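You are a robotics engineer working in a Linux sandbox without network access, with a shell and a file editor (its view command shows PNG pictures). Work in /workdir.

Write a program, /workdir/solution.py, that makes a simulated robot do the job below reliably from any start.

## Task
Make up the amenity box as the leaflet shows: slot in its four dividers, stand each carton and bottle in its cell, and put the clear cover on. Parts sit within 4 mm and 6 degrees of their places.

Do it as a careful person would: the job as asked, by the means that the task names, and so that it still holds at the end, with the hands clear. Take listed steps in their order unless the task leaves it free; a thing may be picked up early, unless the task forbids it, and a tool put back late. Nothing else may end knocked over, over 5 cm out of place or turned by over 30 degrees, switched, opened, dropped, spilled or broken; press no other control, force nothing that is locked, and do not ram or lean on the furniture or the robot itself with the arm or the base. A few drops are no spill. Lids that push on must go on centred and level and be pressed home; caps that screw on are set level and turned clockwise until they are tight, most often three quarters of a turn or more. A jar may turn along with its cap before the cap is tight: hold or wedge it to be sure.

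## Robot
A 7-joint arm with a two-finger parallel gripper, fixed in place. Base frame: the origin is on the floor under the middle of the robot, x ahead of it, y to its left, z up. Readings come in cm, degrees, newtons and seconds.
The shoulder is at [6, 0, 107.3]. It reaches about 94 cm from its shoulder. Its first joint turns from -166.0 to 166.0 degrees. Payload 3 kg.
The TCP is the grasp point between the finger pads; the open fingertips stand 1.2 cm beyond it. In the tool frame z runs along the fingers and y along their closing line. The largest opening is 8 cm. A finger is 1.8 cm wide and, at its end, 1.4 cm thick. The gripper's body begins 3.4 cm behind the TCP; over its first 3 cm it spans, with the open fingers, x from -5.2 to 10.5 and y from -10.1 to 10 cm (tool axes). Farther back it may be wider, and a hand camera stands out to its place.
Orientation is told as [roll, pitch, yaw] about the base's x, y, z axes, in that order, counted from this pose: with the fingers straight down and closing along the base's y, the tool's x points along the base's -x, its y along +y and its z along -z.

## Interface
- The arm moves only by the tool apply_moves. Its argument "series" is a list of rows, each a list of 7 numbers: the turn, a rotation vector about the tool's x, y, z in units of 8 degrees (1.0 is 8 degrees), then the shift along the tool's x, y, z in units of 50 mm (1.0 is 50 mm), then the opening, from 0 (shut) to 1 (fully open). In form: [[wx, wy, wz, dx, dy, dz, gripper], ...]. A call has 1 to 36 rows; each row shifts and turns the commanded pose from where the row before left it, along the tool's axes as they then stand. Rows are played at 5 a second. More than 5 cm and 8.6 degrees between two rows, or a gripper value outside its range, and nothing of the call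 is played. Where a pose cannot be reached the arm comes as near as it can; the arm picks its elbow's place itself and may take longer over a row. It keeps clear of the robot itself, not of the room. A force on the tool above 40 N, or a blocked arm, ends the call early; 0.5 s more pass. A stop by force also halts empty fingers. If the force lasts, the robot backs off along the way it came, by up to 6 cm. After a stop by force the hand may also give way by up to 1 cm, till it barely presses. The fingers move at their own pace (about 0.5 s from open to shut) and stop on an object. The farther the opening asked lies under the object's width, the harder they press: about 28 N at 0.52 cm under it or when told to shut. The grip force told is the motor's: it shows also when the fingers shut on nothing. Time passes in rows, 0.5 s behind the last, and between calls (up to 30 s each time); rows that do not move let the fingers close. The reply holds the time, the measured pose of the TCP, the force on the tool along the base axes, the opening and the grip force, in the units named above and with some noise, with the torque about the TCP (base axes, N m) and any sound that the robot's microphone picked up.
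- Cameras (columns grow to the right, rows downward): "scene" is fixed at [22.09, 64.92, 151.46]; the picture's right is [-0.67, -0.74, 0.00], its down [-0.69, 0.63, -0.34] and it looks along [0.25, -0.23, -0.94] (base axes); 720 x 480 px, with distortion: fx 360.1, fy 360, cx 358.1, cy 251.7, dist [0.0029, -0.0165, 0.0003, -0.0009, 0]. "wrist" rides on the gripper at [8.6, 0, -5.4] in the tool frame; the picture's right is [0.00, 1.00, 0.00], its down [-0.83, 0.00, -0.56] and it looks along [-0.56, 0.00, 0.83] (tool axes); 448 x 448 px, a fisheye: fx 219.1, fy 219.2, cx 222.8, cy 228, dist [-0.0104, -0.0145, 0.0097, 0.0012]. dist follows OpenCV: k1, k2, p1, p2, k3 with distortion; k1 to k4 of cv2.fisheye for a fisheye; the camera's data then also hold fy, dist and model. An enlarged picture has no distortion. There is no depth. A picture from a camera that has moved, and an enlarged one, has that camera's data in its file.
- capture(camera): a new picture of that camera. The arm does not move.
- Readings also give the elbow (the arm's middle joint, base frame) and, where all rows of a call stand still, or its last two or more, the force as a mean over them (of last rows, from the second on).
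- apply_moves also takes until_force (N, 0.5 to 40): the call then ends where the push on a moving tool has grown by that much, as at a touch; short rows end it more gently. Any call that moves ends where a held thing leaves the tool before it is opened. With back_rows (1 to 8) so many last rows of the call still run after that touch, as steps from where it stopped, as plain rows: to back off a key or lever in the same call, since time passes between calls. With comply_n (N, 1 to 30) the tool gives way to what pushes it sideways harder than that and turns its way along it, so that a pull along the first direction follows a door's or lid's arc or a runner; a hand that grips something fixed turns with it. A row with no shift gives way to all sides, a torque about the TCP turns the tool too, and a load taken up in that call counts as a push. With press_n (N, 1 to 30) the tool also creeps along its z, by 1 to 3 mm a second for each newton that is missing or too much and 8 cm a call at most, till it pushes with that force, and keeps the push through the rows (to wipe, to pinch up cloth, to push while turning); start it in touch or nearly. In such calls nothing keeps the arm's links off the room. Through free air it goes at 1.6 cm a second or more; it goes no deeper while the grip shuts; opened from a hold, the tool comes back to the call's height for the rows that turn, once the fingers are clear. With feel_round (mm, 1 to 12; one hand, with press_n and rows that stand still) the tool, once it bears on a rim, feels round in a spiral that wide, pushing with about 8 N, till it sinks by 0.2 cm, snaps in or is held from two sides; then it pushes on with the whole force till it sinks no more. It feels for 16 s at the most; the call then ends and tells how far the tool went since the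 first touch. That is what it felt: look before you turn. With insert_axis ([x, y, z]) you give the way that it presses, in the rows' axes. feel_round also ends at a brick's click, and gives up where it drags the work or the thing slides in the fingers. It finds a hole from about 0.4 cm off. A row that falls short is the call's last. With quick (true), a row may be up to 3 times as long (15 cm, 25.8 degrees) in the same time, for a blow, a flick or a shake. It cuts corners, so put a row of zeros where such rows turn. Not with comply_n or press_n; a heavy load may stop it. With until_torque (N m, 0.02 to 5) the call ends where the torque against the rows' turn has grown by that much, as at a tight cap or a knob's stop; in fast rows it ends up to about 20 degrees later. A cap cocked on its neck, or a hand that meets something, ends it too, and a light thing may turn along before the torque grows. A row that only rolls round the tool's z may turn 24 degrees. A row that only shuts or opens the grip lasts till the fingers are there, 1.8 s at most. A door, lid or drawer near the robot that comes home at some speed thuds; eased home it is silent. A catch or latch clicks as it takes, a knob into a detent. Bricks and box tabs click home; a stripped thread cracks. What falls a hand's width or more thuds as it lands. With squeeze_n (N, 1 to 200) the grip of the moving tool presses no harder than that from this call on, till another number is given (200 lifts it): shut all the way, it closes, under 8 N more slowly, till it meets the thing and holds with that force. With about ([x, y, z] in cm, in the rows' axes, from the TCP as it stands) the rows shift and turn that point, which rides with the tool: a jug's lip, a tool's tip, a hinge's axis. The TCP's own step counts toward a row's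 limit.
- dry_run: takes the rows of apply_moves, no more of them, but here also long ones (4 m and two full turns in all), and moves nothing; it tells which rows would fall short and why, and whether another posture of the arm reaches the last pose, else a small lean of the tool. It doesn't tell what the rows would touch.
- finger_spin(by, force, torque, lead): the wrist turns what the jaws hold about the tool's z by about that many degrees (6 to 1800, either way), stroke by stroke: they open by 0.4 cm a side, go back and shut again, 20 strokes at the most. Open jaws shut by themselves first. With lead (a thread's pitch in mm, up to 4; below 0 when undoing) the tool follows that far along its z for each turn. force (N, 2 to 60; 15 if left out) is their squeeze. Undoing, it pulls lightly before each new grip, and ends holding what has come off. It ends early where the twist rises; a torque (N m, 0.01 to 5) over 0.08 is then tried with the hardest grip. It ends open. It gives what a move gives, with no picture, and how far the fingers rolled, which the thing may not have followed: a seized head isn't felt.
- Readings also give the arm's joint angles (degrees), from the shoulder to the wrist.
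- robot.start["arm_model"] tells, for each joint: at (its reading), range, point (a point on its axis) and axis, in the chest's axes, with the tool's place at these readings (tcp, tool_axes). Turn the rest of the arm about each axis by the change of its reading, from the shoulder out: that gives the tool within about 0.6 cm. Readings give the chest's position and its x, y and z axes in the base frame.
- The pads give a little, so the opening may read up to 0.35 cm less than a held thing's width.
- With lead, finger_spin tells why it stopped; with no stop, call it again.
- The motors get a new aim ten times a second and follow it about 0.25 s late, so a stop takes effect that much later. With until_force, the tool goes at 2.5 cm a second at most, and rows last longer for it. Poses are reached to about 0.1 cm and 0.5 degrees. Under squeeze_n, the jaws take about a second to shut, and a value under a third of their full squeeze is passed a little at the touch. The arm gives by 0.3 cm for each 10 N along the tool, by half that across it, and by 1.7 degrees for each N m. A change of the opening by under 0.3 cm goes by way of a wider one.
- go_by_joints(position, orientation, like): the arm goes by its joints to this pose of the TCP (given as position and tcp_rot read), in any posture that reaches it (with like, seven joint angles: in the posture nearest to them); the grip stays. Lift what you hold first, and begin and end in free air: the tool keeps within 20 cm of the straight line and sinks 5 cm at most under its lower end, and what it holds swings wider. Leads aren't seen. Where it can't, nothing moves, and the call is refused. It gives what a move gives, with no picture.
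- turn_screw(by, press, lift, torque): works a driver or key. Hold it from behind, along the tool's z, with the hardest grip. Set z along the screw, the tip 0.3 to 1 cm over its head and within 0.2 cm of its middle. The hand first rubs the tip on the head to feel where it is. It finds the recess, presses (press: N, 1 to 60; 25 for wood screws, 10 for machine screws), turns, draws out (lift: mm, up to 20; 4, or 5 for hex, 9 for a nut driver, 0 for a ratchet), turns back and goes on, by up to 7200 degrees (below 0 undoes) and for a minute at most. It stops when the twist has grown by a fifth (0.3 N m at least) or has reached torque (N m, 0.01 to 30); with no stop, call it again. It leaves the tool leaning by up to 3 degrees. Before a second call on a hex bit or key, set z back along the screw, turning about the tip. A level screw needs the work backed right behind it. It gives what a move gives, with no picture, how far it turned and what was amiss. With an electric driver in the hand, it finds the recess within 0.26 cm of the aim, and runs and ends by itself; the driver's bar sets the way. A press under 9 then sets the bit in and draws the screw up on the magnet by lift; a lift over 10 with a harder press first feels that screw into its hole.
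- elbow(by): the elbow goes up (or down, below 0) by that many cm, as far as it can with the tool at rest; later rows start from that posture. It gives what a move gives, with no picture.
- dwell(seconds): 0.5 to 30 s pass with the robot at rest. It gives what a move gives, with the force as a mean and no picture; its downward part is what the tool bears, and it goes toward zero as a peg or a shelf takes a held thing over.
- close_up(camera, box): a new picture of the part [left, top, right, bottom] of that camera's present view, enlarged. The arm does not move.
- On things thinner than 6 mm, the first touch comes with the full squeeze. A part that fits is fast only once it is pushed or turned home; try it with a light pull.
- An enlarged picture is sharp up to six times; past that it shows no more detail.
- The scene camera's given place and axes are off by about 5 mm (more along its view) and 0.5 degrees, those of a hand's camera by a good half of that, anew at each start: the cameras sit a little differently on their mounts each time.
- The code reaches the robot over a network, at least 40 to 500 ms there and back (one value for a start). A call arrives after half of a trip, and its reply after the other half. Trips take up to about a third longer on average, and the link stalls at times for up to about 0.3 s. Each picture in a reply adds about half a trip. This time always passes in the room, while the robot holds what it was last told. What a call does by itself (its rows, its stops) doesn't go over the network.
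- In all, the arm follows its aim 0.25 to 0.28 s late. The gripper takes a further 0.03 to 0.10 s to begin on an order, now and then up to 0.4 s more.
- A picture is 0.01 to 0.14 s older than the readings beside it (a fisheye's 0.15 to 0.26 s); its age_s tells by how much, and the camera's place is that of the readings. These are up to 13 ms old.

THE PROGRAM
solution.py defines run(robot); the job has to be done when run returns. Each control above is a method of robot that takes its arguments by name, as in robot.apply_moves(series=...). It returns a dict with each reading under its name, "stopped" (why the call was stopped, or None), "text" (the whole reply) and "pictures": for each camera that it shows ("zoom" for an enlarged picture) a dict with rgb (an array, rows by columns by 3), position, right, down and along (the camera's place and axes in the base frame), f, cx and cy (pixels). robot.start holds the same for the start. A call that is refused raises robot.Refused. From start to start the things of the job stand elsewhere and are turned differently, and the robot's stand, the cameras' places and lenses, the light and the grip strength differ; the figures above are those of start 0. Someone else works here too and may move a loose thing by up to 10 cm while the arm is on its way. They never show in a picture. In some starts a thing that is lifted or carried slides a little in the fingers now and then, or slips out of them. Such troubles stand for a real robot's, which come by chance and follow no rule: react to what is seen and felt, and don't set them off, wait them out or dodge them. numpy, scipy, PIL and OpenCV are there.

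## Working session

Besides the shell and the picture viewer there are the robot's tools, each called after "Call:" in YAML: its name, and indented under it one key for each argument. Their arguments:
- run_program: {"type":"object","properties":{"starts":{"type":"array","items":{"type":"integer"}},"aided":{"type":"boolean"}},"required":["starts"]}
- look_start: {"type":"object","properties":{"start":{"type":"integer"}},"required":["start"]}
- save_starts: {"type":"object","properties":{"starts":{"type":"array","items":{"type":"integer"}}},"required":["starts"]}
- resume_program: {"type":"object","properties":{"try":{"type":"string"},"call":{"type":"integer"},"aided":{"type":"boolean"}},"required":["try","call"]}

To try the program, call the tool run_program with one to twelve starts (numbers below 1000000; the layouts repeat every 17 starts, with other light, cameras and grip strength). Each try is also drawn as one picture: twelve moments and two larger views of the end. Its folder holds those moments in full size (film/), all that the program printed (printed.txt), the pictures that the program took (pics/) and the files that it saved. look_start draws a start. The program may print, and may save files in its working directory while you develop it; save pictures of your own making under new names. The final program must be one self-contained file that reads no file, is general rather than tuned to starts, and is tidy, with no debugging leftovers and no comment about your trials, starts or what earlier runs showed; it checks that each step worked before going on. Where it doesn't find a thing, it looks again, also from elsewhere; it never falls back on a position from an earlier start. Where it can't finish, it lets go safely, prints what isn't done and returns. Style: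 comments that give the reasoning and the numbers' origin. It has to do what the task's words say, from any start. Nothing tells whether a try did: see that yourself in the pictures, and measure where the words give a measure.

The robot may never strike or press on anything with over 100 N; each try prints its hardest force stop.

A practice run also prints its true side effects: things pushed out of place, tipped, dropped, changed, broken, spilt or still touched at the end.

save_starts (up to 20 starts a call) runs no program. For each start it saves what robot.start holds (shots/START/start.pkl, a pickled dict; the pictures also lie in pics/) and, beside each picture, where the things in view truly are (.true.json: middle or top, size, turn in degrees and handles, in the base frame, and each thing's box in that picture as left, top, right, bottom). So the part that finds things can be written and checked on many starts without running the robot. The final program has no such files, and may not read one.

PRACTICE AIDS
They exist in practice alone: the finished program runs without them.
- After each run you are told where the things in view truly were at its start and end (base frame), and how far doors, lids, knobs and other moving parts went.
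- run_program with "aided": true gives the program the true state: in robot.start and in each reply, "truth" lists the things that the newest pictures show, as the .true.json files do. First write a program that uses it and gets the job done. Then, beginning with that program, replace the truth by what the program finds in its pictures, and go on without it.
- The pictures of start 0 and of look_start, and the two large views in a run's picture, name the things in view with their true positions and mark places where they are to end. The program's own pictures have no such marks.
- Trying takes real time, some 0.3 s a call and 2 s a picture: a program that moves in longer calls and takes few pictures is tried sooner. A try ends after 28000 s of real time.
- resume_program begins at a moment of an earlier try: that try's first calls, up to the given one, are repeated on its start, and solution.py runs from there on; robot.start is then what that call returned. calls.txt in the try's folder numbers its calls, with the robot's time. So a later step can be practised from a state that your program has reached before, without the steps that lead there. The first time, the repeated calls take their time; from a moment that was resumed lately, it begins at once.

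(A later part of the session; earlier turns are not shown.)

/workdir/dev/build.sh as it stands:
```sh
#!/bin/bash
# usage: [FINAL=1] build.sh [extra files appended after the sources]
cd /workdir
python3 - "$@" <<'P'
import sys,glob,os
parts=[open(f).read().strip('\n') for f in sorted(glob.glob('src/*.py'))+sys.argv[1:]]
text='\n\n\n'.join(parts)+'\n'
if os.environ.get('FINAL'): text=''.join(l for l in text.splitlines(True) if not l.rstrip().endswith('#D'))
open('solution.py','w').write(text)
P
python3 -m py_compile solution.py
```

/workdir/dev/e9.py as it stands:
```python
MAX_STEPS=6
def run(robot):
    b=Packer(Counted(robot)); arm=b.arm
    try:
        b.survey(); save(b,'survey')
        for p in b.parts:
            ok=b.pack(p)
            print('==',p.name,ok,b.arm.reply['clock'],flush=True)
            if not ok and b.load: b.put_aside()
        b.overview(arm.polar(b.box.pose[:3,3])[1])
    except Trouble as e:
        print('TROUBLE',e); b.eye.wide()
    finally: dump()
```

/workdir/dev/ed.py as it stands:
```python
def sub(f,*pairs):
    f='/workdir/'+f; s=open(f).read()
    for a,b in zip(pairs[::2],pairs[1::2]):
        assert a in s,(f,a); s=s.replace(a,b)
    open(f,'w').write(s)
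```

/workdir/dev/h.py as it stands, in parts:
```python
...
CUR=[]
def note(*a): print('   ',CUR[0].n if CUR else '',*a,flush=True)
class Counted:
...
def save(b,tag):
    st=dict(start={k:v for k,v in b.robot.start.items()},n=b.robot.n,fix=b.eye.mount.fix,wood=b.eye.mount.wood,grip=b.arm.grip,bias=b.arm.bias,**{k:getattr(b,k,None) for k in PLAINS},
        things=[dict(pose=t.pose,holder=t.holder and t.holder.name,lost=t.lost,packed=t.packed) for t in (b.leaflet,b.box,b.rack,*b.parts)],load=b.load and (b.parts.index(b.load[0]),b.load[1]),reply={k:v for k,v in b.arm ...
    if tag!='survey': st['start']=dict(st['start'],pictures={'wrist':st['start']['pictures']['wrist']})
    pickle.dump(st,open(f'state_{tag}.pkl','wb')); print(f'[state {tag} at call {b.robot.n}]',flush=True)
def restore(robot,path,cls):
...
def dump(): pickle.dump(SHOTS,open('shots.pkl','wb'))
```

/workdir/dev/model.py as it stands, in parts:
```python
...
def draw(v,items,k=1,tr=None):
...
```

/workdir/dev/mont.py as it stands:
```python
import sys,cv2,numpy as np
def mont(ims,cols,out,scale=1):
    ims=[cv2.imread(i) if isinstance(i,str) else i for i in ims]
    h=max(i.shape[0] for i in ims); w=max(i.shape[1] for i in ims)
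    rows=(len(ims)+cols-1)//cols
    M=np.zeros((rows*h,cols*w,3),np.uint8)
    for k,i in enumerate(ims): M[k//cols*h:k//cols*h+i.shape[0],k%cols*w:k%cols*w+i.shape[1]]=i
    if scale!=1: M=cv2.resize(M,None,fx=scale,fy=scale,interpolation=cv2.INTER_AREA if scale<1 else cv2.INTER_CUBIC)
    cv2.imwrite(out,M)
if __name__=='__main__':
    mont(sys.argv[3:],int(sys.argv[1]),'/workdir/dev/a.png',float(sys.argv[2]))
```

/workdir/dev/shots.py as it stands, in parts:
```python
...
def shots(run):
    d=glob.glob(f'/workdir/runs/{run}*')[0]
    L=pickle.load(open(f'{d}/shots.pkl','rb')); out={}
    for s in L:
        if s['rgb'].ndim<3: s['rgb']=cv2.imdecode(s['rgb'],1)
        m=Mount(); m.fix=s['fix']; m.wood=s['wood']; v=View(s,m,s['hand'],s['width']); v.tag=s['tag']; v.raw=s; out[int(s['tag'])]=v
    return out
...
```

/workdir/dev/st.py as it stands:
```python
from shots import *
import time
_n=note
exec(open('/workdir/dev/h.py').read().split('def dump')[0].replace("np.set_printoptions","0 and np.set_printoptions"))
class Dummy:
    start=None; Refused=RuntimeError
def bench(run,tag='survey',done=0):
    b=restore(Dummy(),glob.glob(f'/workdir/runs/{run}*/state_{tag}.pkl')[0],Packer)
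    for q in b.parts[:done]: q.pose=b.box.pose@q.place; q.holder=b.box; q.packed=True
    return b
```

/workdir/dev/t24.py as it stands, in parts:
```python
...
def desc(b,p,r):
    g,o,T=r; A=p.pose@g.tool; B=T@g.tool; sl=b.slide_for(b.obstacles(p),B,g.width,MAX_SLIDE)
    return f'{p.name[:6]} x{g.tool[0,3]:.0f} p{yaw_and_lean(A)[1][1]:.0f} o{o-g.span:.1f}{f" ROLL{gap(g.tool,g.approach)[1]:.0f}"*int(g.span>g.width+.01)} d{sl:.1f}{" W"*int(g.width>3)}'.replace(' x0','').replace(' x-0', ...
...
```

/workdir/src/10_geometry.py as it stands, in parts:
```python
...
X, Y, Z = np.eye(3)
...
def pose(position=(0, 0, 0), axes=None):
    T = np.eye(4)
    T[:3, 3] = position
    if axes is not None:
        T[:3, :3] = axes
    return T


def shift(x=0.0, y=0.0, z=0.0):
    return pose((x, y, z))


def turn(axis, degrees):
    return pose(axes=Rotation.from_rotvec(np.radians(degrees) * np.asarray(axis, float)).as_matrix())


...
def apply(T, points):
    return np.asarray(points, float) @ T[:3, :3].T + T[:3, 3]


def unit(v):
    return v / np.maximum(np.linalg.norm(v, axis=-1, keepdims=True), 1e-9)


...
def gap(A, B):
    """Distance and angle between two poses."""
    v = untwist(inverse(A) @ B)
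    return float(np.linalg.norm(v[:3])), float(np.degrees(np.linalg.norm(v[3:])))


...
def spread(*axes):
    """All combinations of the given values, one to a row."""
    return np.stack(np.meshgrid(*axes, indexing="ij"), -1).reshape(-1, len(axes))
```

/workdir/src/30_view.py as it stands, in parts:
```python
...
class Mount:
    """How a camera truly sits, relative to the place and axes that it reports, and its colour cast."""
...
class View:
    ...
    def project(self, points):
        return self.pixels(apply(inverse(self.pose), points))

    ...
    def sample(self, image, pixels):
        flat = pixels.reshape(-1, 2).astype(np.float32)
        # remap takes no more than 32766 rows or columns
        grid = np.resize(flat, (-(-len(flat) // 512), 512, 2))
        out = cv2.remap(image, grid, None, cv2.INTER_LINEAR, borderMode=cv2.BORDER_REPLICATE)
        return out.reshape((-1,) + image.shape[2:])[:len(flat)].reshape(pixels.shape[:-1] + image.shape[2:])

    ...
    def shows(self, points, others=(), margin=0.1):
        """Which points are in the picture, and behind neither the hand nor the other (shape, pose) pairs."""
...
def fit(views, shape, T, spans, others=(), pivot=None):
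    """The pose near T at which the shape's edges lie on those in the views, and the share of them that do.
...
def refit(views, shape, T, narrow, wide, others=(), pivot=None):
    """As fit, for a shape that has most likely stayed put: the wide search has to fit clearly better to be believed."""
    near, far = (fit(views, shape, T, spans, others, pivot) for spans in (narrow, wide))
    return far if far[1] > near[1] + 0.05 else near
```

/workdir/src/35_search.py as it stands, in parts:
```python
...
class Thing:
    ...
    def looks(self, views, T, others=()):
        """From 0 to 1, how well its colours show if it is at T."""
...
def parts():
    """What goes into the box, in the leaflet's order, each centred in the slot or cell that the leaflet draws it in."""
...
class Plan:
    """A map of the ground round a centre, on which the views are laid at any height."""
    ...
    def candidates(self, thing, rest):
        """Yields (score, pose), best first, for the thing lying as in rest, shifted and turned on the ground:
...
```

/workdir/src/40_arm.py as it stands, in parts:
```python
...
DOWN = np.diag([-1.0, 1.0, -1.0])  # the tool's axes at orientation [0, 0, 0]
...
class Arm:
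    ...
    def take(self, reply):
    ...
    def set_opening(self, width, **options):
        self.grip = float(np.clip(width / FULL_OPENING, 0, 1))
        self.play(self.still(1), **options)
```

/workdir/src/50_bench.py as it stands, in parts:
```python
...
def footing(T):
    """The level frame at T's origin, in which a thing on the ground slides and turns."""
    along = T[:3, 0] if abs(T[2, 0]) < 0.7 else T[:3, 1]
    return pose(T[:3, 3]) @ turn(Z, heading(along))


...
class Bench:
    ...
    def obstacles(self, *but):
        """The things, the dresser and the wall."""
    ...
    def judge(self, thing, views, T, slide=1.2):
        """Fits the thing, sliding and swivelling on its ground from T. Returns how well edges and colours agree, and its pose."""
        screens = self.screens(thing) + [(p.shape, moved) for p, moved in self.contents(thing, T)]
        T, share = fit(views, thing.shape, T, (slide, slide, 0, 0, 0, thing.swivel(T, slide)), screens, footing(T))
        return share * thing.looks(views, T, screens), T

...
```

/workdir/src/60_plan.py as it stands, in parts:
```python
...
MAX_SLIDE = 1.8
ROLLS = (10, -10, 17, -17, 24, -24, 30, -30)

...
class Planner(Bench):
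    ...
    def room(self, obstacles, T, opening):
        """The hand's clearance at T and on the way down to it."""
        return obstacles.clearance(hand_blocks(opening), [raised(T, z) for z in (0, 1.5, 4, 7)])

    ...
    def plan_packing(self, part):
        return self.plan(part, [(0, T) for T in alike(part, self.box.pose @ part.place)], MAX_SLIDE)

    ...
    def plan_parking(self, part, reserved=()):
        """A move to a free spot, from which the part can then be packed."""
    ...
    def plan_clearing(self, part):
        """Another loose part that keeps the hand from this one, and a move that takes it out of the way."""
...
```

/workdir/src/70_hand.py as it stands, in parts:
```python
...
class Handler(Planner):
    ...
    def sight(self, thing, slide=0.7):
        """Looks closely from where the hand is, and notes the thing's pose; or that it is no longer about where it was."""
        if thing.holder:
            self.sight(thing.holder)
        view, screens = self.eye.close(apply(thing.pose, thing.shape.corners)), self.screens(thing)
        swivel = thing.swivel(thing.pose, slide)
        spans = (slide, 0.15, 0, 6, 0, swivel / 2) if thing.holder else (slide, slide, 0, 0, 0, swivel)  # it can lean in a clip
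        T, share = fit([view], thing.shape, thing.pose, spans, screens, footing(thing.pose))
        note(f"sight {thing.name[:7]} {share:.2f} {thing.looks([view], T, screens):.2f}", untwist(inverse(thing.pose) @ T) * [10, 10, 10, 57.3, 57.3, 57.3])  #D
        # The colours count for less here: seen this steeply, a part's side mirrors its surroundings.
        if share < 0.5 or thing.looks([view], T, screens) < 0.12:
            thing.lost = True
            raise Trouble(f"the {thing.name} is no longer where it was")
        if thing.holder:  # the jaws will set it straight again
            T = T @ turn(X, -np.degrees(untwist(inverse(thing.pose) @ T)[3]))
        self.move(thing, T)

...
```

```bash
cd /workdir/dev && python3 - <<'P'
from ed import sub
sub('src/60_plan.py','ROLLS = (10, -10, 17, -17, 24, -24, 30, -30)','ROLLS = [s * roll for roll in (10, 17, 24, 30, 33, 36) for s in (1, -1)]')
sub('src/70_hand.py','''        T, share = fit([view], thing.shape, thing.pose, spans, screens, footing(thing.pose))
''','''        T, share = refit([view], thing.shape, thing.pose, np.divide(spans, 3), spans, screens, footing(thing.pose))
''')
P
cat > t25.py <<'P'
from st import *
from t24 import desc
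b=bench('023_start52',done=4); p=b.parts[4]
for _ in range(4):
    t=time.time(); r=b.plan_packing(p)
    if r: print('pack',desc(b,p,r)); break
    q,r=p,b.plan_parking(p)
    if not r: q,r=b.plan_clearing(p) or (p,None)
    if not r: print('none'); break
    print(round(time.time()-t),f'PARK({gap(q.pose,r[2])[0]:.0f}) '+desc(b,q,r),b.room(b.obstacles(q),q.pose@r[0].approach,r[1])); q.pose=r[2]
P
python3 t25.py; cd ..; dev/build.sh dev/h.py dev/e9.py
```

```text
4 PARK(4) green  x-2 1.6959742537322198
4 PARK(12) sewing 1.7999999969836025
2 PARK(16) blue d x8 ROLL33 0.5297496970280378
pack blue d x2 d0.9
```

```bash
cd /workdir/dev && python3 - <<'P'
from ed import sub
sub('dev/h.py',"def note(*a): print('   ',CUR[0].n if CUR else '',*a,flush=True)",
"""import builtins
def note(*a):
    with open('log.txt','a') as f: builtins.print('   ',CUR[0].n if CUR else '',*a,file=f)
LAST=['']
def print(*a,**k):
    note('##',*a); s=' '.join(map(str,a))
    if s!=LAST[0]: builtins.print(CUR[0].n if CUR else '',s[:100],flush=True)
    LAST[0]=s""","print(f'[state {tag} at call {b.robot.n}]',flush=True)","note(f'[state {tag} at call {b.robot.n}]')")
sub('dev/e9.py',"print('==',p.name,ok,b.arm.reply['clock'],flush=True)","(note if ok else print)('==',p.name,ok,b.arm.reply['clock'])")
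P
cd ..; dev/build.sh dev/h.py dev/e9.py
```

```text
(no output)
```

Call:
run_program:
  starts: [52,53,54,55,56,57]

```text
start 52: the program ran to its end; ended at 701 s after 371 calls; force stops 0; side effects: none; picture: runs/024_start52/film.png
truly, at the start (base frame, cm): amenity box middle [50.1, 48.4, 81.7], turned -32.0 degrees; plain long divider middle [34.3, 65.2, 82.2], turned 47.0 degrees; grooved long divider middle [37.0, 62.8, 82.2], turned 47.0 degrees; short divider middle [36.1, 56.8, 82.2], turned 47.0 degrees; short divider middle [42.8, 64.2, 82.2], turned 47.0 degrees; dental kit carton middle [89.4, 36.5, 82.0], turned -43.0 degrees; dental kit carton middle [66.2, 32.5, 82.0], turned 50.0 degrees; shower cap carton middle [87.9, 28.5, 82.3], turned -171.0 degrees; sewing kit carton middle [73.9, 30.9, 82.3], turned 27.0 degrees; lotion bottle middle [76.2, 21.8, 82.9], turned -40.0 degrees; lotion bottle middle [74.8, 13.7, 82.9], turned -19.0 degrees; clear cover middle [25.8, 70.9, 84.4], turned 42.0 degrees
truly, at the end (base frame, cm): amenity box middle [50.1, 48.4, 81.7], turned -32.0 degrees; plain long divider middle [51.1, 49.9, 82.8], turned -32.0 degrees; grooved long divider middle [49.7, 47.7, 82.8], turned -32.0 degrees; short divider middle [45.8, 48.3, 82.8], turned 58.0 degrees; short divider middle [51.4, 44.7, 82.8], turned 58.0 degrees; dental kit carton middle [90.1, 37.2, 82.0], turned -42.0 degrees; dental kit carton middle [50.4, 48.8, 83.2], turned 148.0 degrees; shower cap carton middle [43.3, 49.9, 83.5], turned -32.0 degrees; sewing kit carton middle [48.7, 46.5, 83.5], turned 148.0 degrees; lotion bottle middle [55.7, 42.0, 84.1], turned 3.0 degrees; lotion bottle middle [53.0, 43.7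, 84.1], turned 38.0 degrees; clear cover middle [50.1, 48.4, 85.6], turned -33.0 degrees; leaflet middle [66.0, 64.2, 94.3], turned -46.0 degrees; divider rack middle [36.9, 62.9, 80.8], turned -42.0 degrees
truly, parts that move: top amenity cupboard drawer slides from 0 (shut) to 308 (open) mm: 0 at the start, 0 to 0 on the way, 0 at the end; left amenity cupboard door turns from 0 (shut) to 108 (open) degrees: 0 at the start, 0 to 0 on the way, 0 at the end; middle amenity cupboard drawer slides from 0 (shut) to 308 (open) mm: 0 at the start, 0 to 0 on the way, 0 at the end
180 blue dental kit: the jaws did not shut on the blue dental kit
199 == blue dental kit False 388.6
334 cover: the cover is no longer where it was

start 53: the program ran to its end; ended at 623 s after 347 calls; force stops 0; side effects: none; picture: runs/024_start53/film.png
truly, at the start (base frame, cm): amenity box middle [58.3, 54.7, 81.7], turned -46.0 degrees; plain long divider middle [40.4, 68.1, 82.2], turned 44.0 degrees; grooved long divider middle [43.0, 65.5, 82.2], turned 44.0 degrees; short divider middle [41.7, 59.6, 82.2], turned 44.0 degrees; short divider middle [48.9, 66.6, 82.2], turned 44.0 degrees; dental kit carton middle [53.1, 39.5, 82.0], turned 129.0 degrees; dental kit carton middle [60.7, 39.3, 82.0], turned -45.0 degrees; shower cap carton middle [74.9, 24.2, 82.3], turned 138.0 degrees; sewing kit carton middle [82.3, 17.4, 82.3], turned -148.0 degrees; lotion bottle middle [67.1, 26.7, 82.9], turned -114.0 degrees; lotion bottle middle [66.9, 40.7, 82.9], turned -114.0 degrees; clear cover middle [30.2, 75.4, 84.4], turned 46.0 degrees
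truly, at the end (base frame, cm): amenity box middle [56.5, 53.0, 81.7], turned -41.0 degrees; plain long divider middle [57.7, 54.3, 82.8], turned 139.0 degrees; grooved long divider middle [55.9, 52.3, 82.8], turned -41.0 degrees; short divider middle [52.1, 53.5, 82.8], turned 48.0 degrees; short divider middle [57.2, 49.1, 82.8], turned 48.0 degrees; dental kit carton middle [58.4, 55.3, 83.2], turned 139.0 degrees; dental kit carton middle [56.8, 53.3, 83.2], turned -41.0 degrees; shower cap carton middle [49.8, 55.6, 83.5], turned 140.0 degrees; sewing kit carton middle [54.7, 51.4, 83.5], turned -42.0 degrees; lotion bottle middle [61.0, 45.8, 84.1], turned -94.0 degrees; lotion bottle middle [58.5, 48.0, 84.1], turned -79.0 degrees; clear cover middle [56.5, 53.0, 85.6], turned -41.0 degrees; leaflet middle [67.0, 69.1, 94.3], turned -45.0 degrees; divider rack middle [42.9, 65.6, 80.8], turned -46.0 degrees
truly, parts that move: top amenity cupboard drawer slides from 0 (shut) to 308 (open) mm: 0 at the start, 0 to 0 on the way, 0 at the end; left amenity cupboard door turns from 0 (shut) to 108 (open) degrees: 0 at the start, 0 to 0 on the way, 0 at the end

start 54: the program ran to its end; ended at 622 s after 350 calls; force stops 0; side effects: none; picture: runs/024_start54/film.png
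truly, at the start (base frame, cm): amenity box middle [43.4, 56.6, 81.7], turned 166.0 degrees; plain long divider middle [28.3, 73.5, 82.2], turned 45.0 degrees; grooved long divider middle [30.9, 71.0, 82.2], turned 45.0 degrees; short divider middle [29.7, 65.1, 82.2], turned 45.0 degrees; short divider middle [36.8, 72.1, 82.2], turned 45.0 degrees; dental kit carton middle [56.8, 43.1, 82.0], turned 36.0 degrees; dental kit carton middle [59.5, 26.3, 82.0], turned 137.0 degrees; shower cap carton middle [73.5, 22.5, 82.3], turned 66.0 degrees; sewing kit carton middle [74.6, 46.1, 82.3], turned -59.0 degrees; lotion bottle middle [80.4, 27.8, 82.9], turned -36.0 degrees; lotion bottle middle [61.8, 31.0, 82.9], turned -106.0 degrees; clear cover middle [21.5, 79.4, 84.4], turned 43.0 degrees
truly, at the end (base frame, cm): amenity box middle [43.4, 56.6, 81.7], turned 166.0 degrees; plain long divider middle [43.0, 54.9, 82.8], turned 166.0 degrees; grooved long divider middle [43.6, 57.4, 82.8], turned 166.0 degrees; short divider middle [47.6, 58.1, 82.8], turned 75.0 degrees; short divider middle [41.1, 59.8, 82.8], turned 76.0 degrees; dental kit carton middle [42.7, 53.7, 83.2], turned 166.0 degrees; dental kit carton middle [43.3, 56.2, 83.2], turned 166.0 degrees; shower cap carton middle [50.6, 57.3, 83.5], turned 166.0 degrees; sewing kit carton middle [44.4, 59.0, 83.5], turned -14.0 degrees; lotion bottle middle [36.2, 60.9, 84.1], turned 24.0 degrees; lotion bottle middle [39.3, 60.2, 84.1], turned -45.0 degrees; clear cover middle [43.4, 56.7, 85.6], turned -14.0 degrees; leaflet middle [57.0, 73.6, 94.3], turned -44.0 degrees; divider rack middle [30.8, 71.0, 80.8], turned -45.0 degrees
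truly, parts that move: top amenity cupboard drawer slides from 0 (shut) to 308 (open) mm: 0 at the start, 0 to 0 on the way, 0 at the end; left amenity cupboard door turns from 0 (shut) to 108 (open) degrees: 0 at the start, 0 to 0 on the way, 0 at the end

start 55: the program ran to its end; ended at 596 s after 352 calls; force stops 0; side effects: none; picture: runs/024_start55/film.png
truly, at the start (base frame, cm): amenity box middle [53.2, 56.6, 81.7], turned -44.0 degrees; plain long divider middle [34.8, 71.8, 82.2], turned 41.0 degrees; grooved long divider middle [37.2, 69.0, 82.2], turned 41.0 degrees; short divider middle [35.7, 63.2, 82.2], turned 41.0 degrees; short divider middle [43.2, 69.8, 82.2], turned 41.0 degrees; dental kit carton middle [63.3, 45.6, 82.0], turned 45.0 degrees; dental kit carton middle [63.9, 37.4, 82.0], turned 34.0 degrees; shower cap carton middle [74.1, 31.1, 82.3], turned -7.0 degrees; sewing kit carton middle [79.9, 41.2, 82.3], turned -133.0 degrees; lotion bottle middle [63.8, 26.1, 82.9], turned 97.0 degrees; lotion bottle middle [84.9, 38.9, 82.9], turned 157.0 degrees; clear cover middle [35.3, 85.7, 84.4], turned 42.0 degrees; divider rack middle [37.1, 69.2, 80.8], turned -49.0 degrees
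truly, at the end (base frame, cm): amenity box middle [53.2, 56.6, 81.7], turned -44.0 degrees; plain long divider middle [54.5, 57.8, 82.8], turned 136.0 degrees; grooved long divider middle [52.6, 55.9, 82.8], turned -44.0 degrees; short divider middle [48.9, 57.3, 82.8], turned 46.0 degrees; short divider middle [53.7, 52.7, 82.8], turned 46.0 degrees; dental kit carton middle [55.2, 58.8, 83.2], turned 136.0 degrees; dental kit carton middle [53.5, 56.9, 83.2], turned 136.0 degrees; shower cap carton middle [46.8, 59.3, 83.5], turned 136.0 degrees; sewing kit carton middle [74.6, 41.8, 81.1], turned -145.0 degrees; lotion bottle middle [55.0, 51.3, 84.1], turned 113.0 degrees; lotion bottle middle [84.9, 38.9, 82.9], turned 157.0 degrees; clear cover middle [53.2, 56.6, 85.6], turned -44.0 degrees; leaflet middle [64.8, 72.3, 94.3], turned -45.0 degrees; divider rack middle [37.1, 69.2, 80.8], turned -49.0 degrees
truly, parts that move: top amenity cupboard drawer slides from 0 (shut) to 308 (open) mm: 0 at the start, 0 to 0 on the way, 0 at the end; left amenity cupboard door turns from 0 (shut) to 108 (open) degrees: 0 at the start, 0 to 0 on the way, 0 at the end; middle amenity cupboard drawer slides from 0 (shut) to 308 (open) mm: 0 at the start, 0 to 0 on the way, 0 at the end
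235 sewing kit: the sewing kit slipped out of the fingers
241 sewing kit: there is no way to take hold of the sewing kit
241 == sewing kit False 392.3
274 right bottle: the jaws did not shut on the right bottle
306 == right bottle False 516.4
314 cover: the cover slipped out of the fingers
315 cover: the move was stopped: stopped in row 2: the held thing left the tool; the commanded pose is n

start 56: the program ran to its end; ended at 776 s after 435 calls; force stops 0; side effects: none; picture: runs/024_start56/film.png
truly, at the start (base frame, cm): amenity box middle [44.3, 54.4, 81.7], turned -45.0 degrees; plain long divider middle [23.5, 67.9, 82.2], turned 51.0 degrees; grooved long divider middle [26.3, 65.6, 82.2], turned 51.0 degrees; short divider middle [25.7, 59.6, 82.2], turned 51.0 degrees; short divider middle [32.1, 67.4, 82.2], turned 51.0 degrees; dental kit carton middle [43.4, 36.6, 82.0], turned -20.0 degrees; dental kit carton middle [62.3, 24.6, 82.0], turned 140.0 degrees; shower cap carton middle [33.0, 45.9, 82.3], turned -178.0 degrees; sewing kit carton middle [61.3, 16.9, 82.3], turned -20.0 degrees; lotion bottle middle [60.0, 46.9, 82.9], turned 58.0 degrees; lotion bottle middle [73.3, 25.5, 82.9], turned -90.0 degrees; clear cover middle [20.4, 78.4, 84.4], turned 43.0 degrees
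truly, at the end (base frame, cm): amenity box middle [42.8, 52.7, 81.7], turned -45.0 degrees; plain long divider middle [44.0, 54.0, 82.8], turned 135.0 degrees; grooved long divider middle [42.2, 52.1, 82.8], turned -45.0 degrees; short divider middle [38.5, 53.5, 82.8], turned 44.0 degrees; short divider middle [43.2, 48.8, 82.8], turned 45.0 degrees; dental kit carton middle [44.9, 54.8, 83.2], turned -45.0 degrees; dental kit carton middle [43.0, 53.1, 83.2], turned 135.0 degrees; shower cap carton middle [36.4, 55.6, 83.5], turned 135.0 degrees; sewing kit carton middle [40.9, 51.1, 83.5], turned 136.0 degrees; lotion bottle middle [44.5, 47.5, 84.1], turned 88.0 degrees; lotion bottle middle [46.8, 45.1, 84.1], turned -60.0 degrees; clear cover middle [20.4, 78.4, 84.4], turned 43.0 degrees; leaflet middle [54.9, 67.5, 94.3], turned -43.0 degrees; divider rack middle [26.2, 65.7, 80.8], turned -39.0 degrees
truly, parts that move: top amenity cupboard drawer slides from 0 (shut) to 308 (open) mm: 0 at the start, 0 to 0 on the way, 0 at the end; left amenity cupboard door turns from 0 (shut) to 108 (open) degrees: 0 at the start, 0 to 0 on the way, 0 at the end; middle amenity cupboard drawer slides from 0 (shut) to 308 (open) mm: 0 at the start, 0 to 0 on the way, 0 at the end
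342 cover: the cover is nowhere to be seen
432 == cover False 767.8

start 57: the program ran to its end; ended at 670 s after 376 calls; force stops 0; side effects: none; picture: runs/024_start57/film.png
truly, at the start (base frame, cm): amenity box middle [51.9, 54.9, 81.7], turned -124.0 degrees; plain long divider middle [37.9, 69.9, 82.2], turned 43.0 degrees; grooved long divider middle [40.4, 67.2, 82.2], turned 43.0 degrees; short divider middle [39.0, 61.4, 82.2], turned 43.0 degrees; short divider middle [46.3, 68.2, 82.2], turned 43.0 degrees; dental kit carton middle [60.4, 40.7, 82.0], turned -99.0 degrees; dental kit carton middle [78.3, 44.6, 82.0], turned -45.0 degrees; shower cap carton middle [75.4, 33.6, 82.3], turned -167.0 degrees; sewing kit carton middle [78.3, 26.5, 82.3], turned -115.0 degrees; lotion bottle middle [65.6, 27.3, 82.9], turned -157.0 degrees; lotion bottle middle [68.6, 35.9, 82.9], turned -32.0 degrees; clear cover middle [25.8, 78.7, 84.4], turned 39.0 degrees
truly, at the end (base frame, cm): amenity box middle [51.9, 54.8, 81.7], turned -124.0 degrees; plain long divider middle [53.4, 53.8, 82.8], turned 56.0 degrees; grooved long divider middle [51.2, 55.3, 82.8], turned -124.0 degrees; short divider middle [51.9, 59.2, 82.8], turned 146.0 degrees; short divider middle [48.1, 53.6, 82.8], turned 145.0 degrees; dental kit carton middle [54.4, 53.1, 83.2], turned -124.0 degrees; dental kit carton middle [52.3, 54.6, 83.2], turned -124.0 degrees; shower cap carton middle [53.6, 61.7, 83.5], turned -125.0 degrees; sewing kit carton middle [50.0, 56.5, 83.5], turned -125.0 degrees; lotion bottle middle [45.3, 49.4, 84.1], turned -130.0 degrees; lotion bottle middle [47.3, 52.1, 84.1], turned -21.0 degrees; clear cover middle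 [51.9, 54.7, 85.6], turned 56.0 degrees; leaflet middle [65.5, 72.2, 94.3], turned -44.0 degrees; divider rack middle [40.3, 67.3, 80.8], turned -47.0 degrees
truly, parts that move: top amenity cupboard drawer slides from 0 (shut) to 308 (open) mm: 0 at the start, 0 to 0 on the way, 0 at the end; left amenity cupboard door turns from 0 (shut) to 108 (open) degrees: 0 at the start, 0 to 0 on the way, 0 at the end; middle amenity cupboard drawer slides from 0 (shut) to 308 (open) mm: 0 at the start, 0 to 0 on the way, 0 at the end
260 sewing kit: the sewing kit slipped out of the fingers
```

```bash
cd /workdir/runs; sed -n '/ 14[4-9] PA/,/ 199 /p' 024_start52/log.txt | grep -v ' load \| box 0' | cut -c1-170| head -30; echo ---; sed -n '/ PACK cover/,$p' 024_start52/log.txt | cut -c1-170; echo --- 55; sed -n '/PACK sewing/,$p' 024_start55/log.txt | grep -v ' box 0' | cut -c1-170 | awk '!/no way/' | head -60
```

```text
    144 PARK green dental kit [-1.5  0.   3.7] [0. 0. 0.] 3.6 [66.5 28.8 80. ]
    146 sight green d 0.82 0.90 [ 0.2 -0.9  0.   0.  -0.   0. ]
    150 closed 1.8 of 1.80
    159 PARK sewing kit [0.  0.  4.3] [0. 0. 0.] 4.1 [69.3 42.1 80. ]
    161 sight sewing  0.84 0.85 [ 1.  -0.7  0.   0.   0.   0.1]
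    165 closed 2.23 of 2.30
    173 PARK blue dental kit [7.8 0.  3.7] [-33.   0.   0.] 4.920365316900972 [77. 27. 80.]
    175 sight blue de 0.84 0.91 [-1.2  0.4  0.   0.  -0.   0.4]
    179 closed 2.36 of 1.80
    180 ## blue dental kit: the jaws did not shut on the blue dental kit
    186 spot blue de 0.74 (array([89.6, 36.9, 80. ]), array([-0., -0.,  1.]))
    186 PARK blue dental kit [7.8 0.  3.7] [-33.   0.   0.] 4.920365316900972 [77. 27. 80.]
    188 sight blue de 0.83 0.90 [-0.3  0.6  0.   0.  -0.   0.1]
    192 closed 2.3 of 1.80
    193 ## blue dental kit: the jaws did not shut on the blue dental kit
    199 spot blue de 0.73 (array([90.1, 37.3, 80. ]), array([-0., -0.,  1.]))
---
    332 PACK cover [0.  0.  8.5] [0. 0. 0.] 4.14
    334 sight cover 0.39 0.26 [ 0.4  8.   0.   0.  -0.  -0.5]
    334 ## cover: the cover is no longer where it was
    340 spot cover 0.53 (array([30.5, 76.3, 80. ]), array([-0., -0.,  1.]))
    340 PACK cover [0.  0.  8.5] [  0. -10.   0.] 4.14
    342 sight cover 0.70 0.81 [ 1.4 -0.4 -0.  -0.  -0.  -0.1]
    346 closed 2.3 of 2.34
    350 load 0.71 0.73 [-0.1 -0.3  0.5 -0.1 -0.2 -0.1]
    351 box 0.58 [ 0.  -0.5 -0.3]
    354 load 0.69 0.70 [-0.8  0.2  0.1  0.   0.5  0. ]
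    355 box 0.59 [-0.1 -0.4  0.3]
    359 load 0.78 0.78 [-0.4  0.  -0.   0.1  0.5 -0. ]
    359 slide 0.00 high -0.13 -0.01 [-0.5  0.5 -2.5]
    360 end [-0.1 -0.3  1.9] [ 0.1  1.2 -1.4]
    361 pressed [ 0.  -0.1  1.8] [ 0.7 -0.5 -2.2]
    365 box 0.70 [0.  0.5 0.1]
    368 look_in 0.65 0.83 [-1.1 -0.3  1.3  0.6  0.2 -0.6] [2.4 1.9 2.1]
    368 == cover True 696.0
--- 55
    227 PACK sewing kit [-1.5  0.   4.2] [  0. -20.   0.] 4.1
    229 sight sewing  0.85 0.86 [ 1.3 -0.2  0.   0.   0.  -0.7]
    233 closed 2.26 of 2.30
    235 STOP stopped in row 3: the held thing left the tool; the commanded pose is now the measured one
    235 SLIP sewing kit [80.1 41.3  8. ] 382.7
    235 ## sewing kit: the sewing kit slipped out of the fingers
    241 spot sewing  0.55 (array([73.3, 43.7, 81. ]), array([-0.,  1.,  0.]))
    241 ## == sewing kit False 392.3
    241 PACK left bottle [0.  0.  5.6] [0. 0. 0.] 3.9000000000000004
    243 sight left bo 0.77 0.50 [ 0.2 -0.  -0.   0.   0.   0. ]
    247 closed 2.05 of 2.10
    251 load 0.88 0.89 [ 0.3 -0.6  1.2  0.1 -1.1 -0. ]
    255 load 0.89 0.89 [ 0.  -0.1  0.1 -0.1 -0.1 -0. ]
    259 load 0.88 0.88 [ 0.1 -0.  -0.1 -0.  -0.1 -0. ]
    259 slide 0.00 high -0.00 0.01 [ 0.6  0.6 -0.3]
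    260 end [ 0.6 -0.5  0.6] [ 0.1 -0.2  0.9]
    267 look_in 0.81 0.52 [ 0.5 -1.5 -0.   0.1 -0.1 -0. ] [0.9 1.3 0.1]
    267 == left bottle True 451.0
    267 PACK right bottle [0.  0.  5.5] [  0. -32.   0.] 3.9000000000000004
    269 sight right b 0.75 0.48 [ 1.3  1.   0.   0.  -0.  -0. ]
    273 closed 2.5 of 2.10
    274 ## right bottle: the jaws did not shut on the right bottle
    280 spot right b 0.43 (array([85. , 38.9, 79.9]), array([0., 0., 1.]))
    280 PACK right bottle [0.  0.  5.5] [  0. -32.   0.] 3.9000000000000004
    282 sight right b 0.75 0.48 [ 0.9  0.5  0.   0.  -0.  -0. ]
    286 closed 2.49 of 2.10
    287 ## right bottle: the jaws did not shut on the right bottle
    293 spot right b 0.43 (array([85. , 38.8, 79.9]), array([-0.,  0.,  1.]))
    293 PACK right bottle [0.  0.  5.5] [  0. -32.   0.] 3.9000000000000004
    295 sight right b 0.74 0.47 [ 1.5  1.   0.   0.  -0.  -0. ]
    299 closed 2.48 of 2.10
    300 ## right bottle: the jaws did not shut on the right bottle
    306 spot right b 0.43 (array([85. , 38.9, 79.9]), array([0., 0., 1.]))
    306 ## == right bottle False 516.4
    306 PACK cover [0.  0.  8.4] [  0. -45.   0.] 4.14
    308 sight cover 0.65 0.39 [ 1.2  0.7 -0.  -0.   0.  -0.1]
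    312 closed 2.32 of 2.34
    314 SLIP cover [35.4 85.7  8.1] 531.4
    314 ## cover: the cover slipped out of the fingers
    315 STOP stopped in row 2: the held thing left the tool; the commanded pose is now the measured one
    315 ## cover: the move was stopped: stopped in row 2: the held thing left the tool; the commanded pose is now the measured one
    321 spot cover 0.25 (array([35.7, 85.8, 79.9]), array([-0.,  0.,  1.]))
    321 PACK cover [0.  0.  8.4] [  0. -45.   0.] 4.14
    323 sight cover 0.66 0.38 [ 0.2  0.  -0.   0.   0.  -0.2]
    327 closed 2.33 of 2.34
    331 load 0.68 0.69 [ 0.7 -0.7  0.9 -0.1 -0.2 -0.2]
    335 load 0.80 0.79 [-0.9 -0.9  0.9  0.1 -0.1 -0.1]
    340 load 0.75 0.74 [ 1.2  0.5 -0.5 -0.1  0.2 -0.3]
    340 slide 0.00 high -0.12 -0.04 [ 0.3 -0.4 -2.9]
    341 end [-0.1 -0.1  1.8] [ 0.   0.5 -2.4]
    342 pressed [-0.7 -0.6  1.5] [-0.3  0.6  0.1]
    349 look_in 0.67 0.82 [-1.   2.1  1.   0.6  0.  -0.1] [0.9 2.4 1.5]
    349 == cover True 592.2
```

```bash
cd /workdir/runs; grep 'spot' 024_start5*/log.txt | cut -c1-170; sed -n '/PACK sewing/,/== sewing/p' 024_start57/log.txt | grep -v ' box 0' | cut -c1-170; sed -n '/PARK sewing/,/== sewing/p' 024_start54/log.txt | grep -v ' box 0' | cut -c1-170 | head -8
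```

```text
024_start52/log.txt:    186 spot blue de 0.74 (array([89.6, 36.9, 80. ]), array([-0., -0.,  1.]))
024_start52/log.txt:    199 spot blue de 0.73 (array([90.1, 37.3, 80. ]), array([-0., -0.,  1.]))
024_start52/log.txt:    340 spot cover 0.53 (array([30.5, 76.3, 80. ]), array([-0., -0.,  1.]))
024_start55/log.txt:    241 spot sewing  0.55 (array([73.3, 43.7, 81. ]), array([-0.,  1.,  0.]))
024_start55/log.txt:    280 spot right b 0.43 (array([85. , 38.9, 79.9]), array([0., 0., 1.]))
024_start55/log.txt:    293 spot right b 0.43 (array([85. , 38.8, 79.9]), array([-0.,  0.,  1.]))
024_start55/log.txt:    306 spot right b 0.43 (array([85. , 38.9, 79.9]), array([0., 0., 1.]))
024_start55/log.txt:    321 spot cover 0.25 (array([35.7, 85.8, 79.9]), array([-0.,  0.,  1.]))
024_start56/log.txt:    29 spot cover 0.00 (array([-3.7, 40.3, 79.9]), array([ 0., -0.,  1.]))
024_start56/log.txt:    342 spot cover 0.07 (array([40.8, 27.8, 79.9]), array([-0.,  0.,  1.]))
024_start56/log.txt:    360 spot cover 0.13 (array([65. ,  0.5, 79.9]), array([-0., -0.,  1.]))
024_start56/log.txt:    378 spot cover 0.09 (array([65.2,  1.8, 79.9]), array([0., 0., 1.]))
024_start56/log.txt:    396 spot cover 0.11 (array([66.1, -0.7, 79.9]), array([0., 0., 1.]))
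024_start56/log.txt:    414 spot cover 0.07 (array([41.3, 27.1, 79.9]), array([-0.,  0.,  1.]))
024_start56/log.txt:    432 spot cover 0.10 (array([66.2,  1.3, 79.9]), array([0., 0., 1.]))
024_start57/log.txt:    266 spot sewing  0.44 (array([60.6, 45.4, 80. ]), array([0., 0., 1.]))
    251 PACK sewing kit [0.  0.  4.3] [0. 0. 0.] 4.1
    253 sight sewing  0.85 0.80 [-0.  -0.4  0.   0.   0.  -0.3]
    257 closed 2.23 of 2.30
    260 STOP stopped in row 23: the held thing left the tool; the commanded pose is now the measured on
    260 SOUND None
    260 SLIP sewing kit [55.6 50.8  8.3] 467.5
    260 ## sewing kit: the sewing kit slipped out of the fingers
    266 spot sewing  0.44 (array([60.6, 45.4, 80. ]), array([0., 0., 1.]))
    266 PACK sewing kit [0.  0.  4.3] [0. 0. 0.] 4.1
    268 sight sewing  0.84 0.83 [ 0.1 -0.3  0.   0.  -0.  -0.2]
    272 closed 2.25 of 2.30
    276 load 0.90 0.91 [-0.3  0.6  0.1  0.1 -0.2 -0.2]
    280 load 0.90 0.90 [ 0.1  0.  -0.   0.   0.  -0. ]
    283 stop [ 1.  -0.6  0.6] [0.03, -0.01, 0.01]
    285 load 0.93 0.94 [-0.7 -0.   0.1  0.1  0.1 -0. ]
    285 slide 1.20 high -0.07 -0.06 [ 0.4 -0.1 -0.5]
    286 end [ 0.1 -0.1 12. ] [1.5 1.4 0.5]
    293 look_in 0.85 0.62 [ 0.1  0.4  0.5  0.5  0.1 -1.3] [1.  0.9 0.7]
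    293 == sewing kit True 520.9
    226 PARK sewing kit [0.  0.  4.3] [ -0. -10.   0.] 7.8999999999999995 [69.1 42.4 79.9]
    228 sight sewing  0.85 0.70 [ 0.8 -0.1  0.   0.   0.   0. ]
    232 closed 5.97 of 6.10
    236 load 0.89 0.89 [-0.4  0.  -0.2 -0.4  0.4  0.2]
    240 PACK sewing kit [0.  0.  4.3] [0. 0. 0.] 4.1
    242 sight sewing  0.84 0.92 [-0.3  0.8  0.   0.   0.   0. ]
    246 closed 2.24 of 2.30
    250 load 0.92 0.92 [ 0.8  0.   0.6  0.3 -0.3  0.1]
```

```bash
cd /workdir/dev && cat > t27.py <<'P'
from st import *
S=shots('024_start56'); print(list(S)[:14])
b=bench('024_start56'); c=b.parts[10]; T=shift(20.4,78.4,b.ground)@turn(Z,43)
ks=list(S)[:13]; V=[S[k] for k in ks]
for v in V: v.mount=b.eye.mount
wides=[v for v in V[3:] if v.model]; closes=[v for v in V[3:] if not v.model]
for v in V[3:]:
    print(v.tag,[(np.round((v.sample(v.tint,v.project(apply(T,p)))-v.mount.wood)[v.shows(apply(T,p))].mean(0),2),v.shows(apply(T,p)).sum()) for _,p in c.marks if v.shows(apply(T,p)).any()])
print(b.judge(c,closes,T)[0],c.looks(closes,T))
plan=Plan(wides,b.box.pose[:3,3],55); print([(round(s,2),X[:2,3].round(1)) for s,X in itertools.islice(plan.candidates(c,np.eye(4)),6)])
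mont([draw(v,[],1) for v in closes[:3]],3,'a.png')
P
python3 t27.py
```

```text
 [1, 3, 4, 6, 7, 9, 10, 12, 13, 15, 16, 18, 19, 21]
29 6 [(array([-0.19,  0.07]), np.int64(28)), (array([-0.16, -0.36]), np.int64(8))]
29 7 [(array([-0.21,  0.07]), np.int64(28)), (array([-0.16, -0.46]), np.int64(8))]
29 9 [(array([-0.23,  0.05]), np.int64(28)), (array([-0.19, -0.32]), np.int64(8))]
29 10 [(array([-0.23,  0.05]), np.int64(28)), (array([-0.17, -0.45]), np.int64(8))]
29 12 [(array([-0.21,  0.05]), np.int64(28)), (array([-0.19, -0.32]), np.int64(8))]
29 13 [(array([-0.15,  0.05]), np.int64(6))]
29 15 [(array([-0.2 ,  0.06]), np.int64(16))]
29 16 []
29 18 []
29 19 []
29 0.5006113844219289 0.7787627782903916
29 [(0.43, array([-3.5, 40.2])), (0.43, array([37.3, 31.8])), (0.42, array([20.5, 78.2])), (0.4, array(
```

View /workdir/dev/a.png

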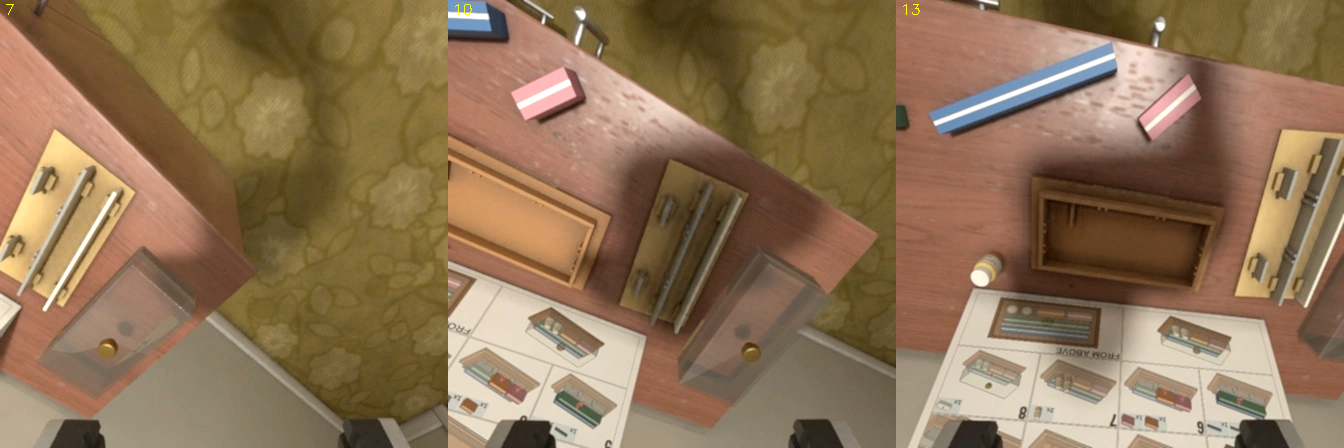

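```bash
cd /workdir/runs; ls 024_start52/film; sed -n '328,336p' 024_start52/calls.txt | cut -c1-200; python3 -c "
import cv2,glob,sys
sys.path.insert(0,'/workdir/dev')
from mont import mont
f=sorted(glob.glob('024_start52/film/*'))
print(cv2.imread(f[0]).shape)
mont([cv2.resize(cv2.imread(x),None,fx=.6,fy=.6) for x in f[6:12]],3,'/workdir/dev/a.png')"
```

```text
00_0s.png
01_30s.png
02_81s.png
03_107s.png
04_139s.png
05_179s.png
06_236s.png
07_297s.png
08_368s.png
09_459s.png
10_569s.png
11_701s.png
328 617.0 s apply_moves
329 617.2 s close_up
330 617.6 s close_up
331 622.5 s apply_moves
332 622.8 s close_up
333 629.1 s apply_moves
334 629.3 s close_up
335 633.4 s apply_moves
336 633.6 s close_up
(400, 640, 3)
```

View /workdir/dev/a.png

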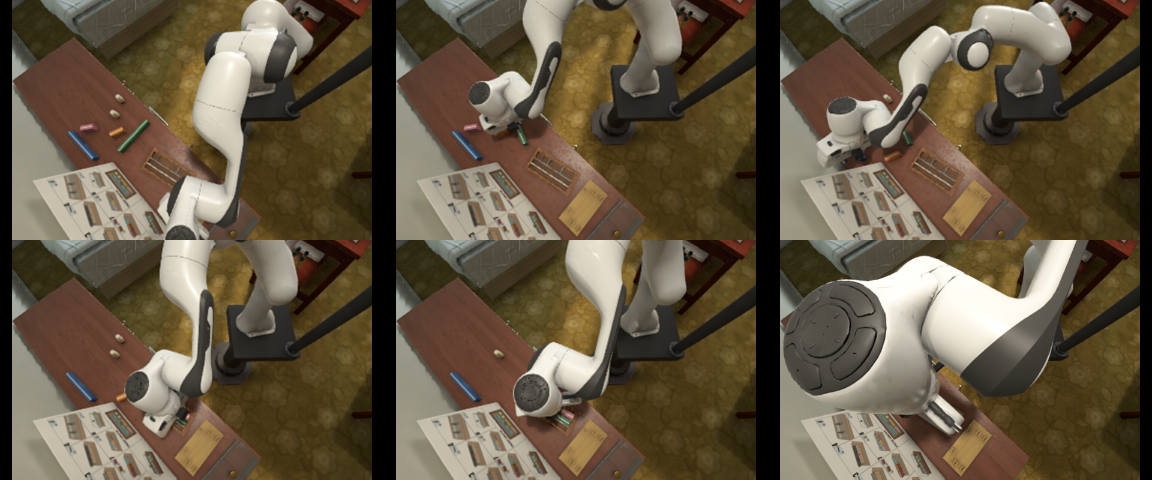

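```bash
cd /workdir/runs; python3 -c "
import cv2,glob,sys
sys.path.insert(0,'/workdir/dev')
from mont import mont
f=sorted(glob.glob('024_start52/film/*'))
mont([cv2.imread(x)[230:400,220:500] for x in f[:11]],6,'/workdir/dev/a.png')"
```

```text
(no output)
```

View /workdir/dev/a.png

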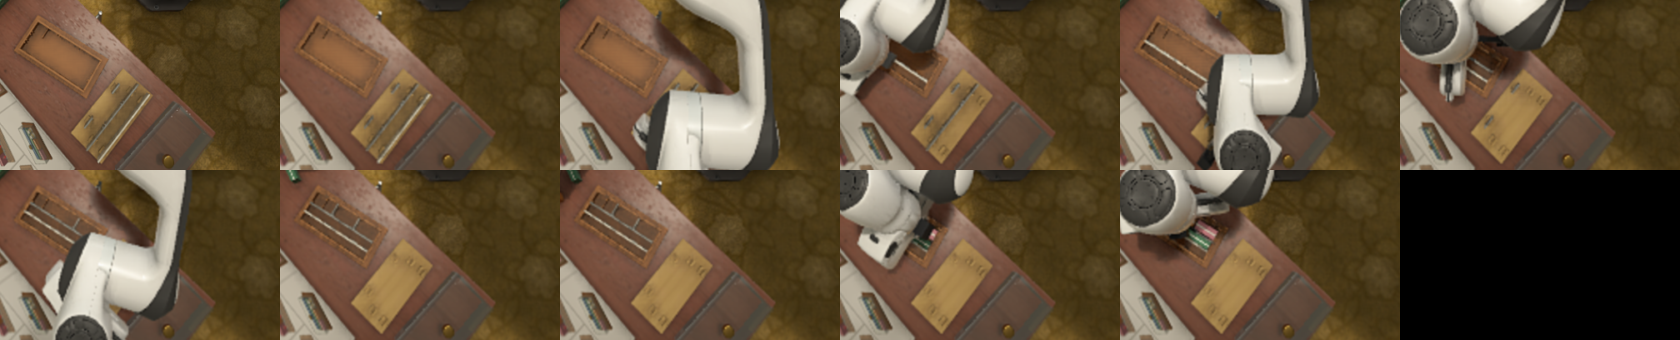

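```bash
cd /workdir
cat > dev/e11.py <<'P'
def run(robot):
    import pickle
    arm=Arm(robot); out=[]
    sc=robot.start['pictures']['scene']; C=np.array(sc['position'])
    arm.set_opening(3)
    for P,zdir,ydir in (((42,44,112),(.7,-.7,0),(0,0,1)),((42,44,112),(.7,-.7,0),(.7,.7,0)),((42,44,112),(.7,-.7,0),(-.7,-.7,0))):
        P=np.array(P,float); s=unit(P-7*np.array(zdir)-C); z=unit(np.array(zdir)-s*(s@zdir))
        for sg in (1,-1):
            y=sg*s if ydir[2] else unit(np.cross(z,s))*np.sign(ydir[0]); R=np.c_[np.cross(y,z),y,z]
            try:
                arm.take(robot.go_by_joints(position=P.tolist(),orientation=Rotation.from_matrix(R@DOWN.T).as_euler('xyz',degrees=True).tolist()))
            except robot.Refused as e: print(str(e)[:100]); continue
            v=View(sc,Mount()); px=v.project(apply(arm.at,spread((-8,14),(-11,11),(-22,2)))); lo,hi=np.clip(px.min(0),0,v.size),np.clip(px.max(0),0,v.size)
            out.append((robot.close_up(camera='scene',box=[*lo.tolist(),*hi.tolist()])['pictures']['zoom'],arm.at,arm.opening)); print(arm.reply['joint angles']); break
    pickle.dump(out,open('hand.pkl','wb'))
P
dev/build.sh dev/h.py dev/e11.py
```

```text
(no output)
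```

Call:
run_program:
  starts: [0]
  aided: true

```text
start 0: the program ran to its end; ended at 3 s after 7 calls; force stops 0; side effects: none; picture: runs/025_start0/film.png
truly, at the start (base frame, cm): amenity box middle [53.2, 53.0, 81.7], turned -43.0 degrees; plain long divider middle [34.6, 66.4, 82.2], turned 46.0 degrees; grooved long divider middle [37.2, 63.9, 82.2], turned 46.0 degrees; short divider middle [36.2, 58.0, 82.2], turned 46.0 degrees; short divider middle [43.1, 65.1, 82.2], turned 46.0 degrees; dental kit carton middle [60.5, 35.9, 82.0], turned -144.0 degrees; dental kit carton middle [44.1, 46.0, 82.0], turned -36.0 degrees; shower cap carton middle [62.6, 24.4, 82.3], turned -132.0 degrees; sewing kit carton middle [76.3, 22.6, 82.3], turned -163.0 degrees; lotion bottle middle [79.7, 14.8, 82.9], turned -46.0 degrees; lotion bottle middle [70.8, 14.5, 82.9], turned -97.0 degrees; clear cover middle [29.8, 73.7, 84.4], turned 46.0 degrees; divider rack middle [37.1, 64.0, 80.8], turned -44.0 degrees; leaflet middle [66.7, 63.4, 94.3], turned -45.0 degrees
truly, at the end (base frame, cm): amenity box middle [53.2, 53.0, 81.7], turned -43.0 degrees; plain long divider middle [34.6, 66.4, 82.2], turned 46.0 degrees; grooved long divider middle [37.2, 63.9, 82.2], turned 46.0 degrees; short divider middle [36.2, 58.0, 82.2], turned 46.0 degrees; short divider middle [43.1, 65.1, 82.2], turned 46.0 degrees; dental kit carton middle [60.5, 35.9, 82.0], turned -144.0 degrees; dental kit carton middle [44.1, 46.0, 82.0], turned -36.0 degrees; shower cap carton middle [62.6, 24.4, 82.3], turned -132.0 degrees; sewing kit carton middle [76.3, 22.6, 82.3], turned -163.0 degrees; lotion bottle middle [79.7, 14.8, 82.9], turned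 -46.0 degrees; lotion bottle middle [70.8, 14.5, 82.9], turned -97.0 degrees; clear cover middle [29.8, 73.7, 84.4], turned 46.0 degrees; divider rack middle [37.1, 64.0, 80.8], turned -44.0 degrees; leaflet middle [66.7, 63.4, 94.3], turned -45.0 degrees
 it found no way there; nothing moved
```

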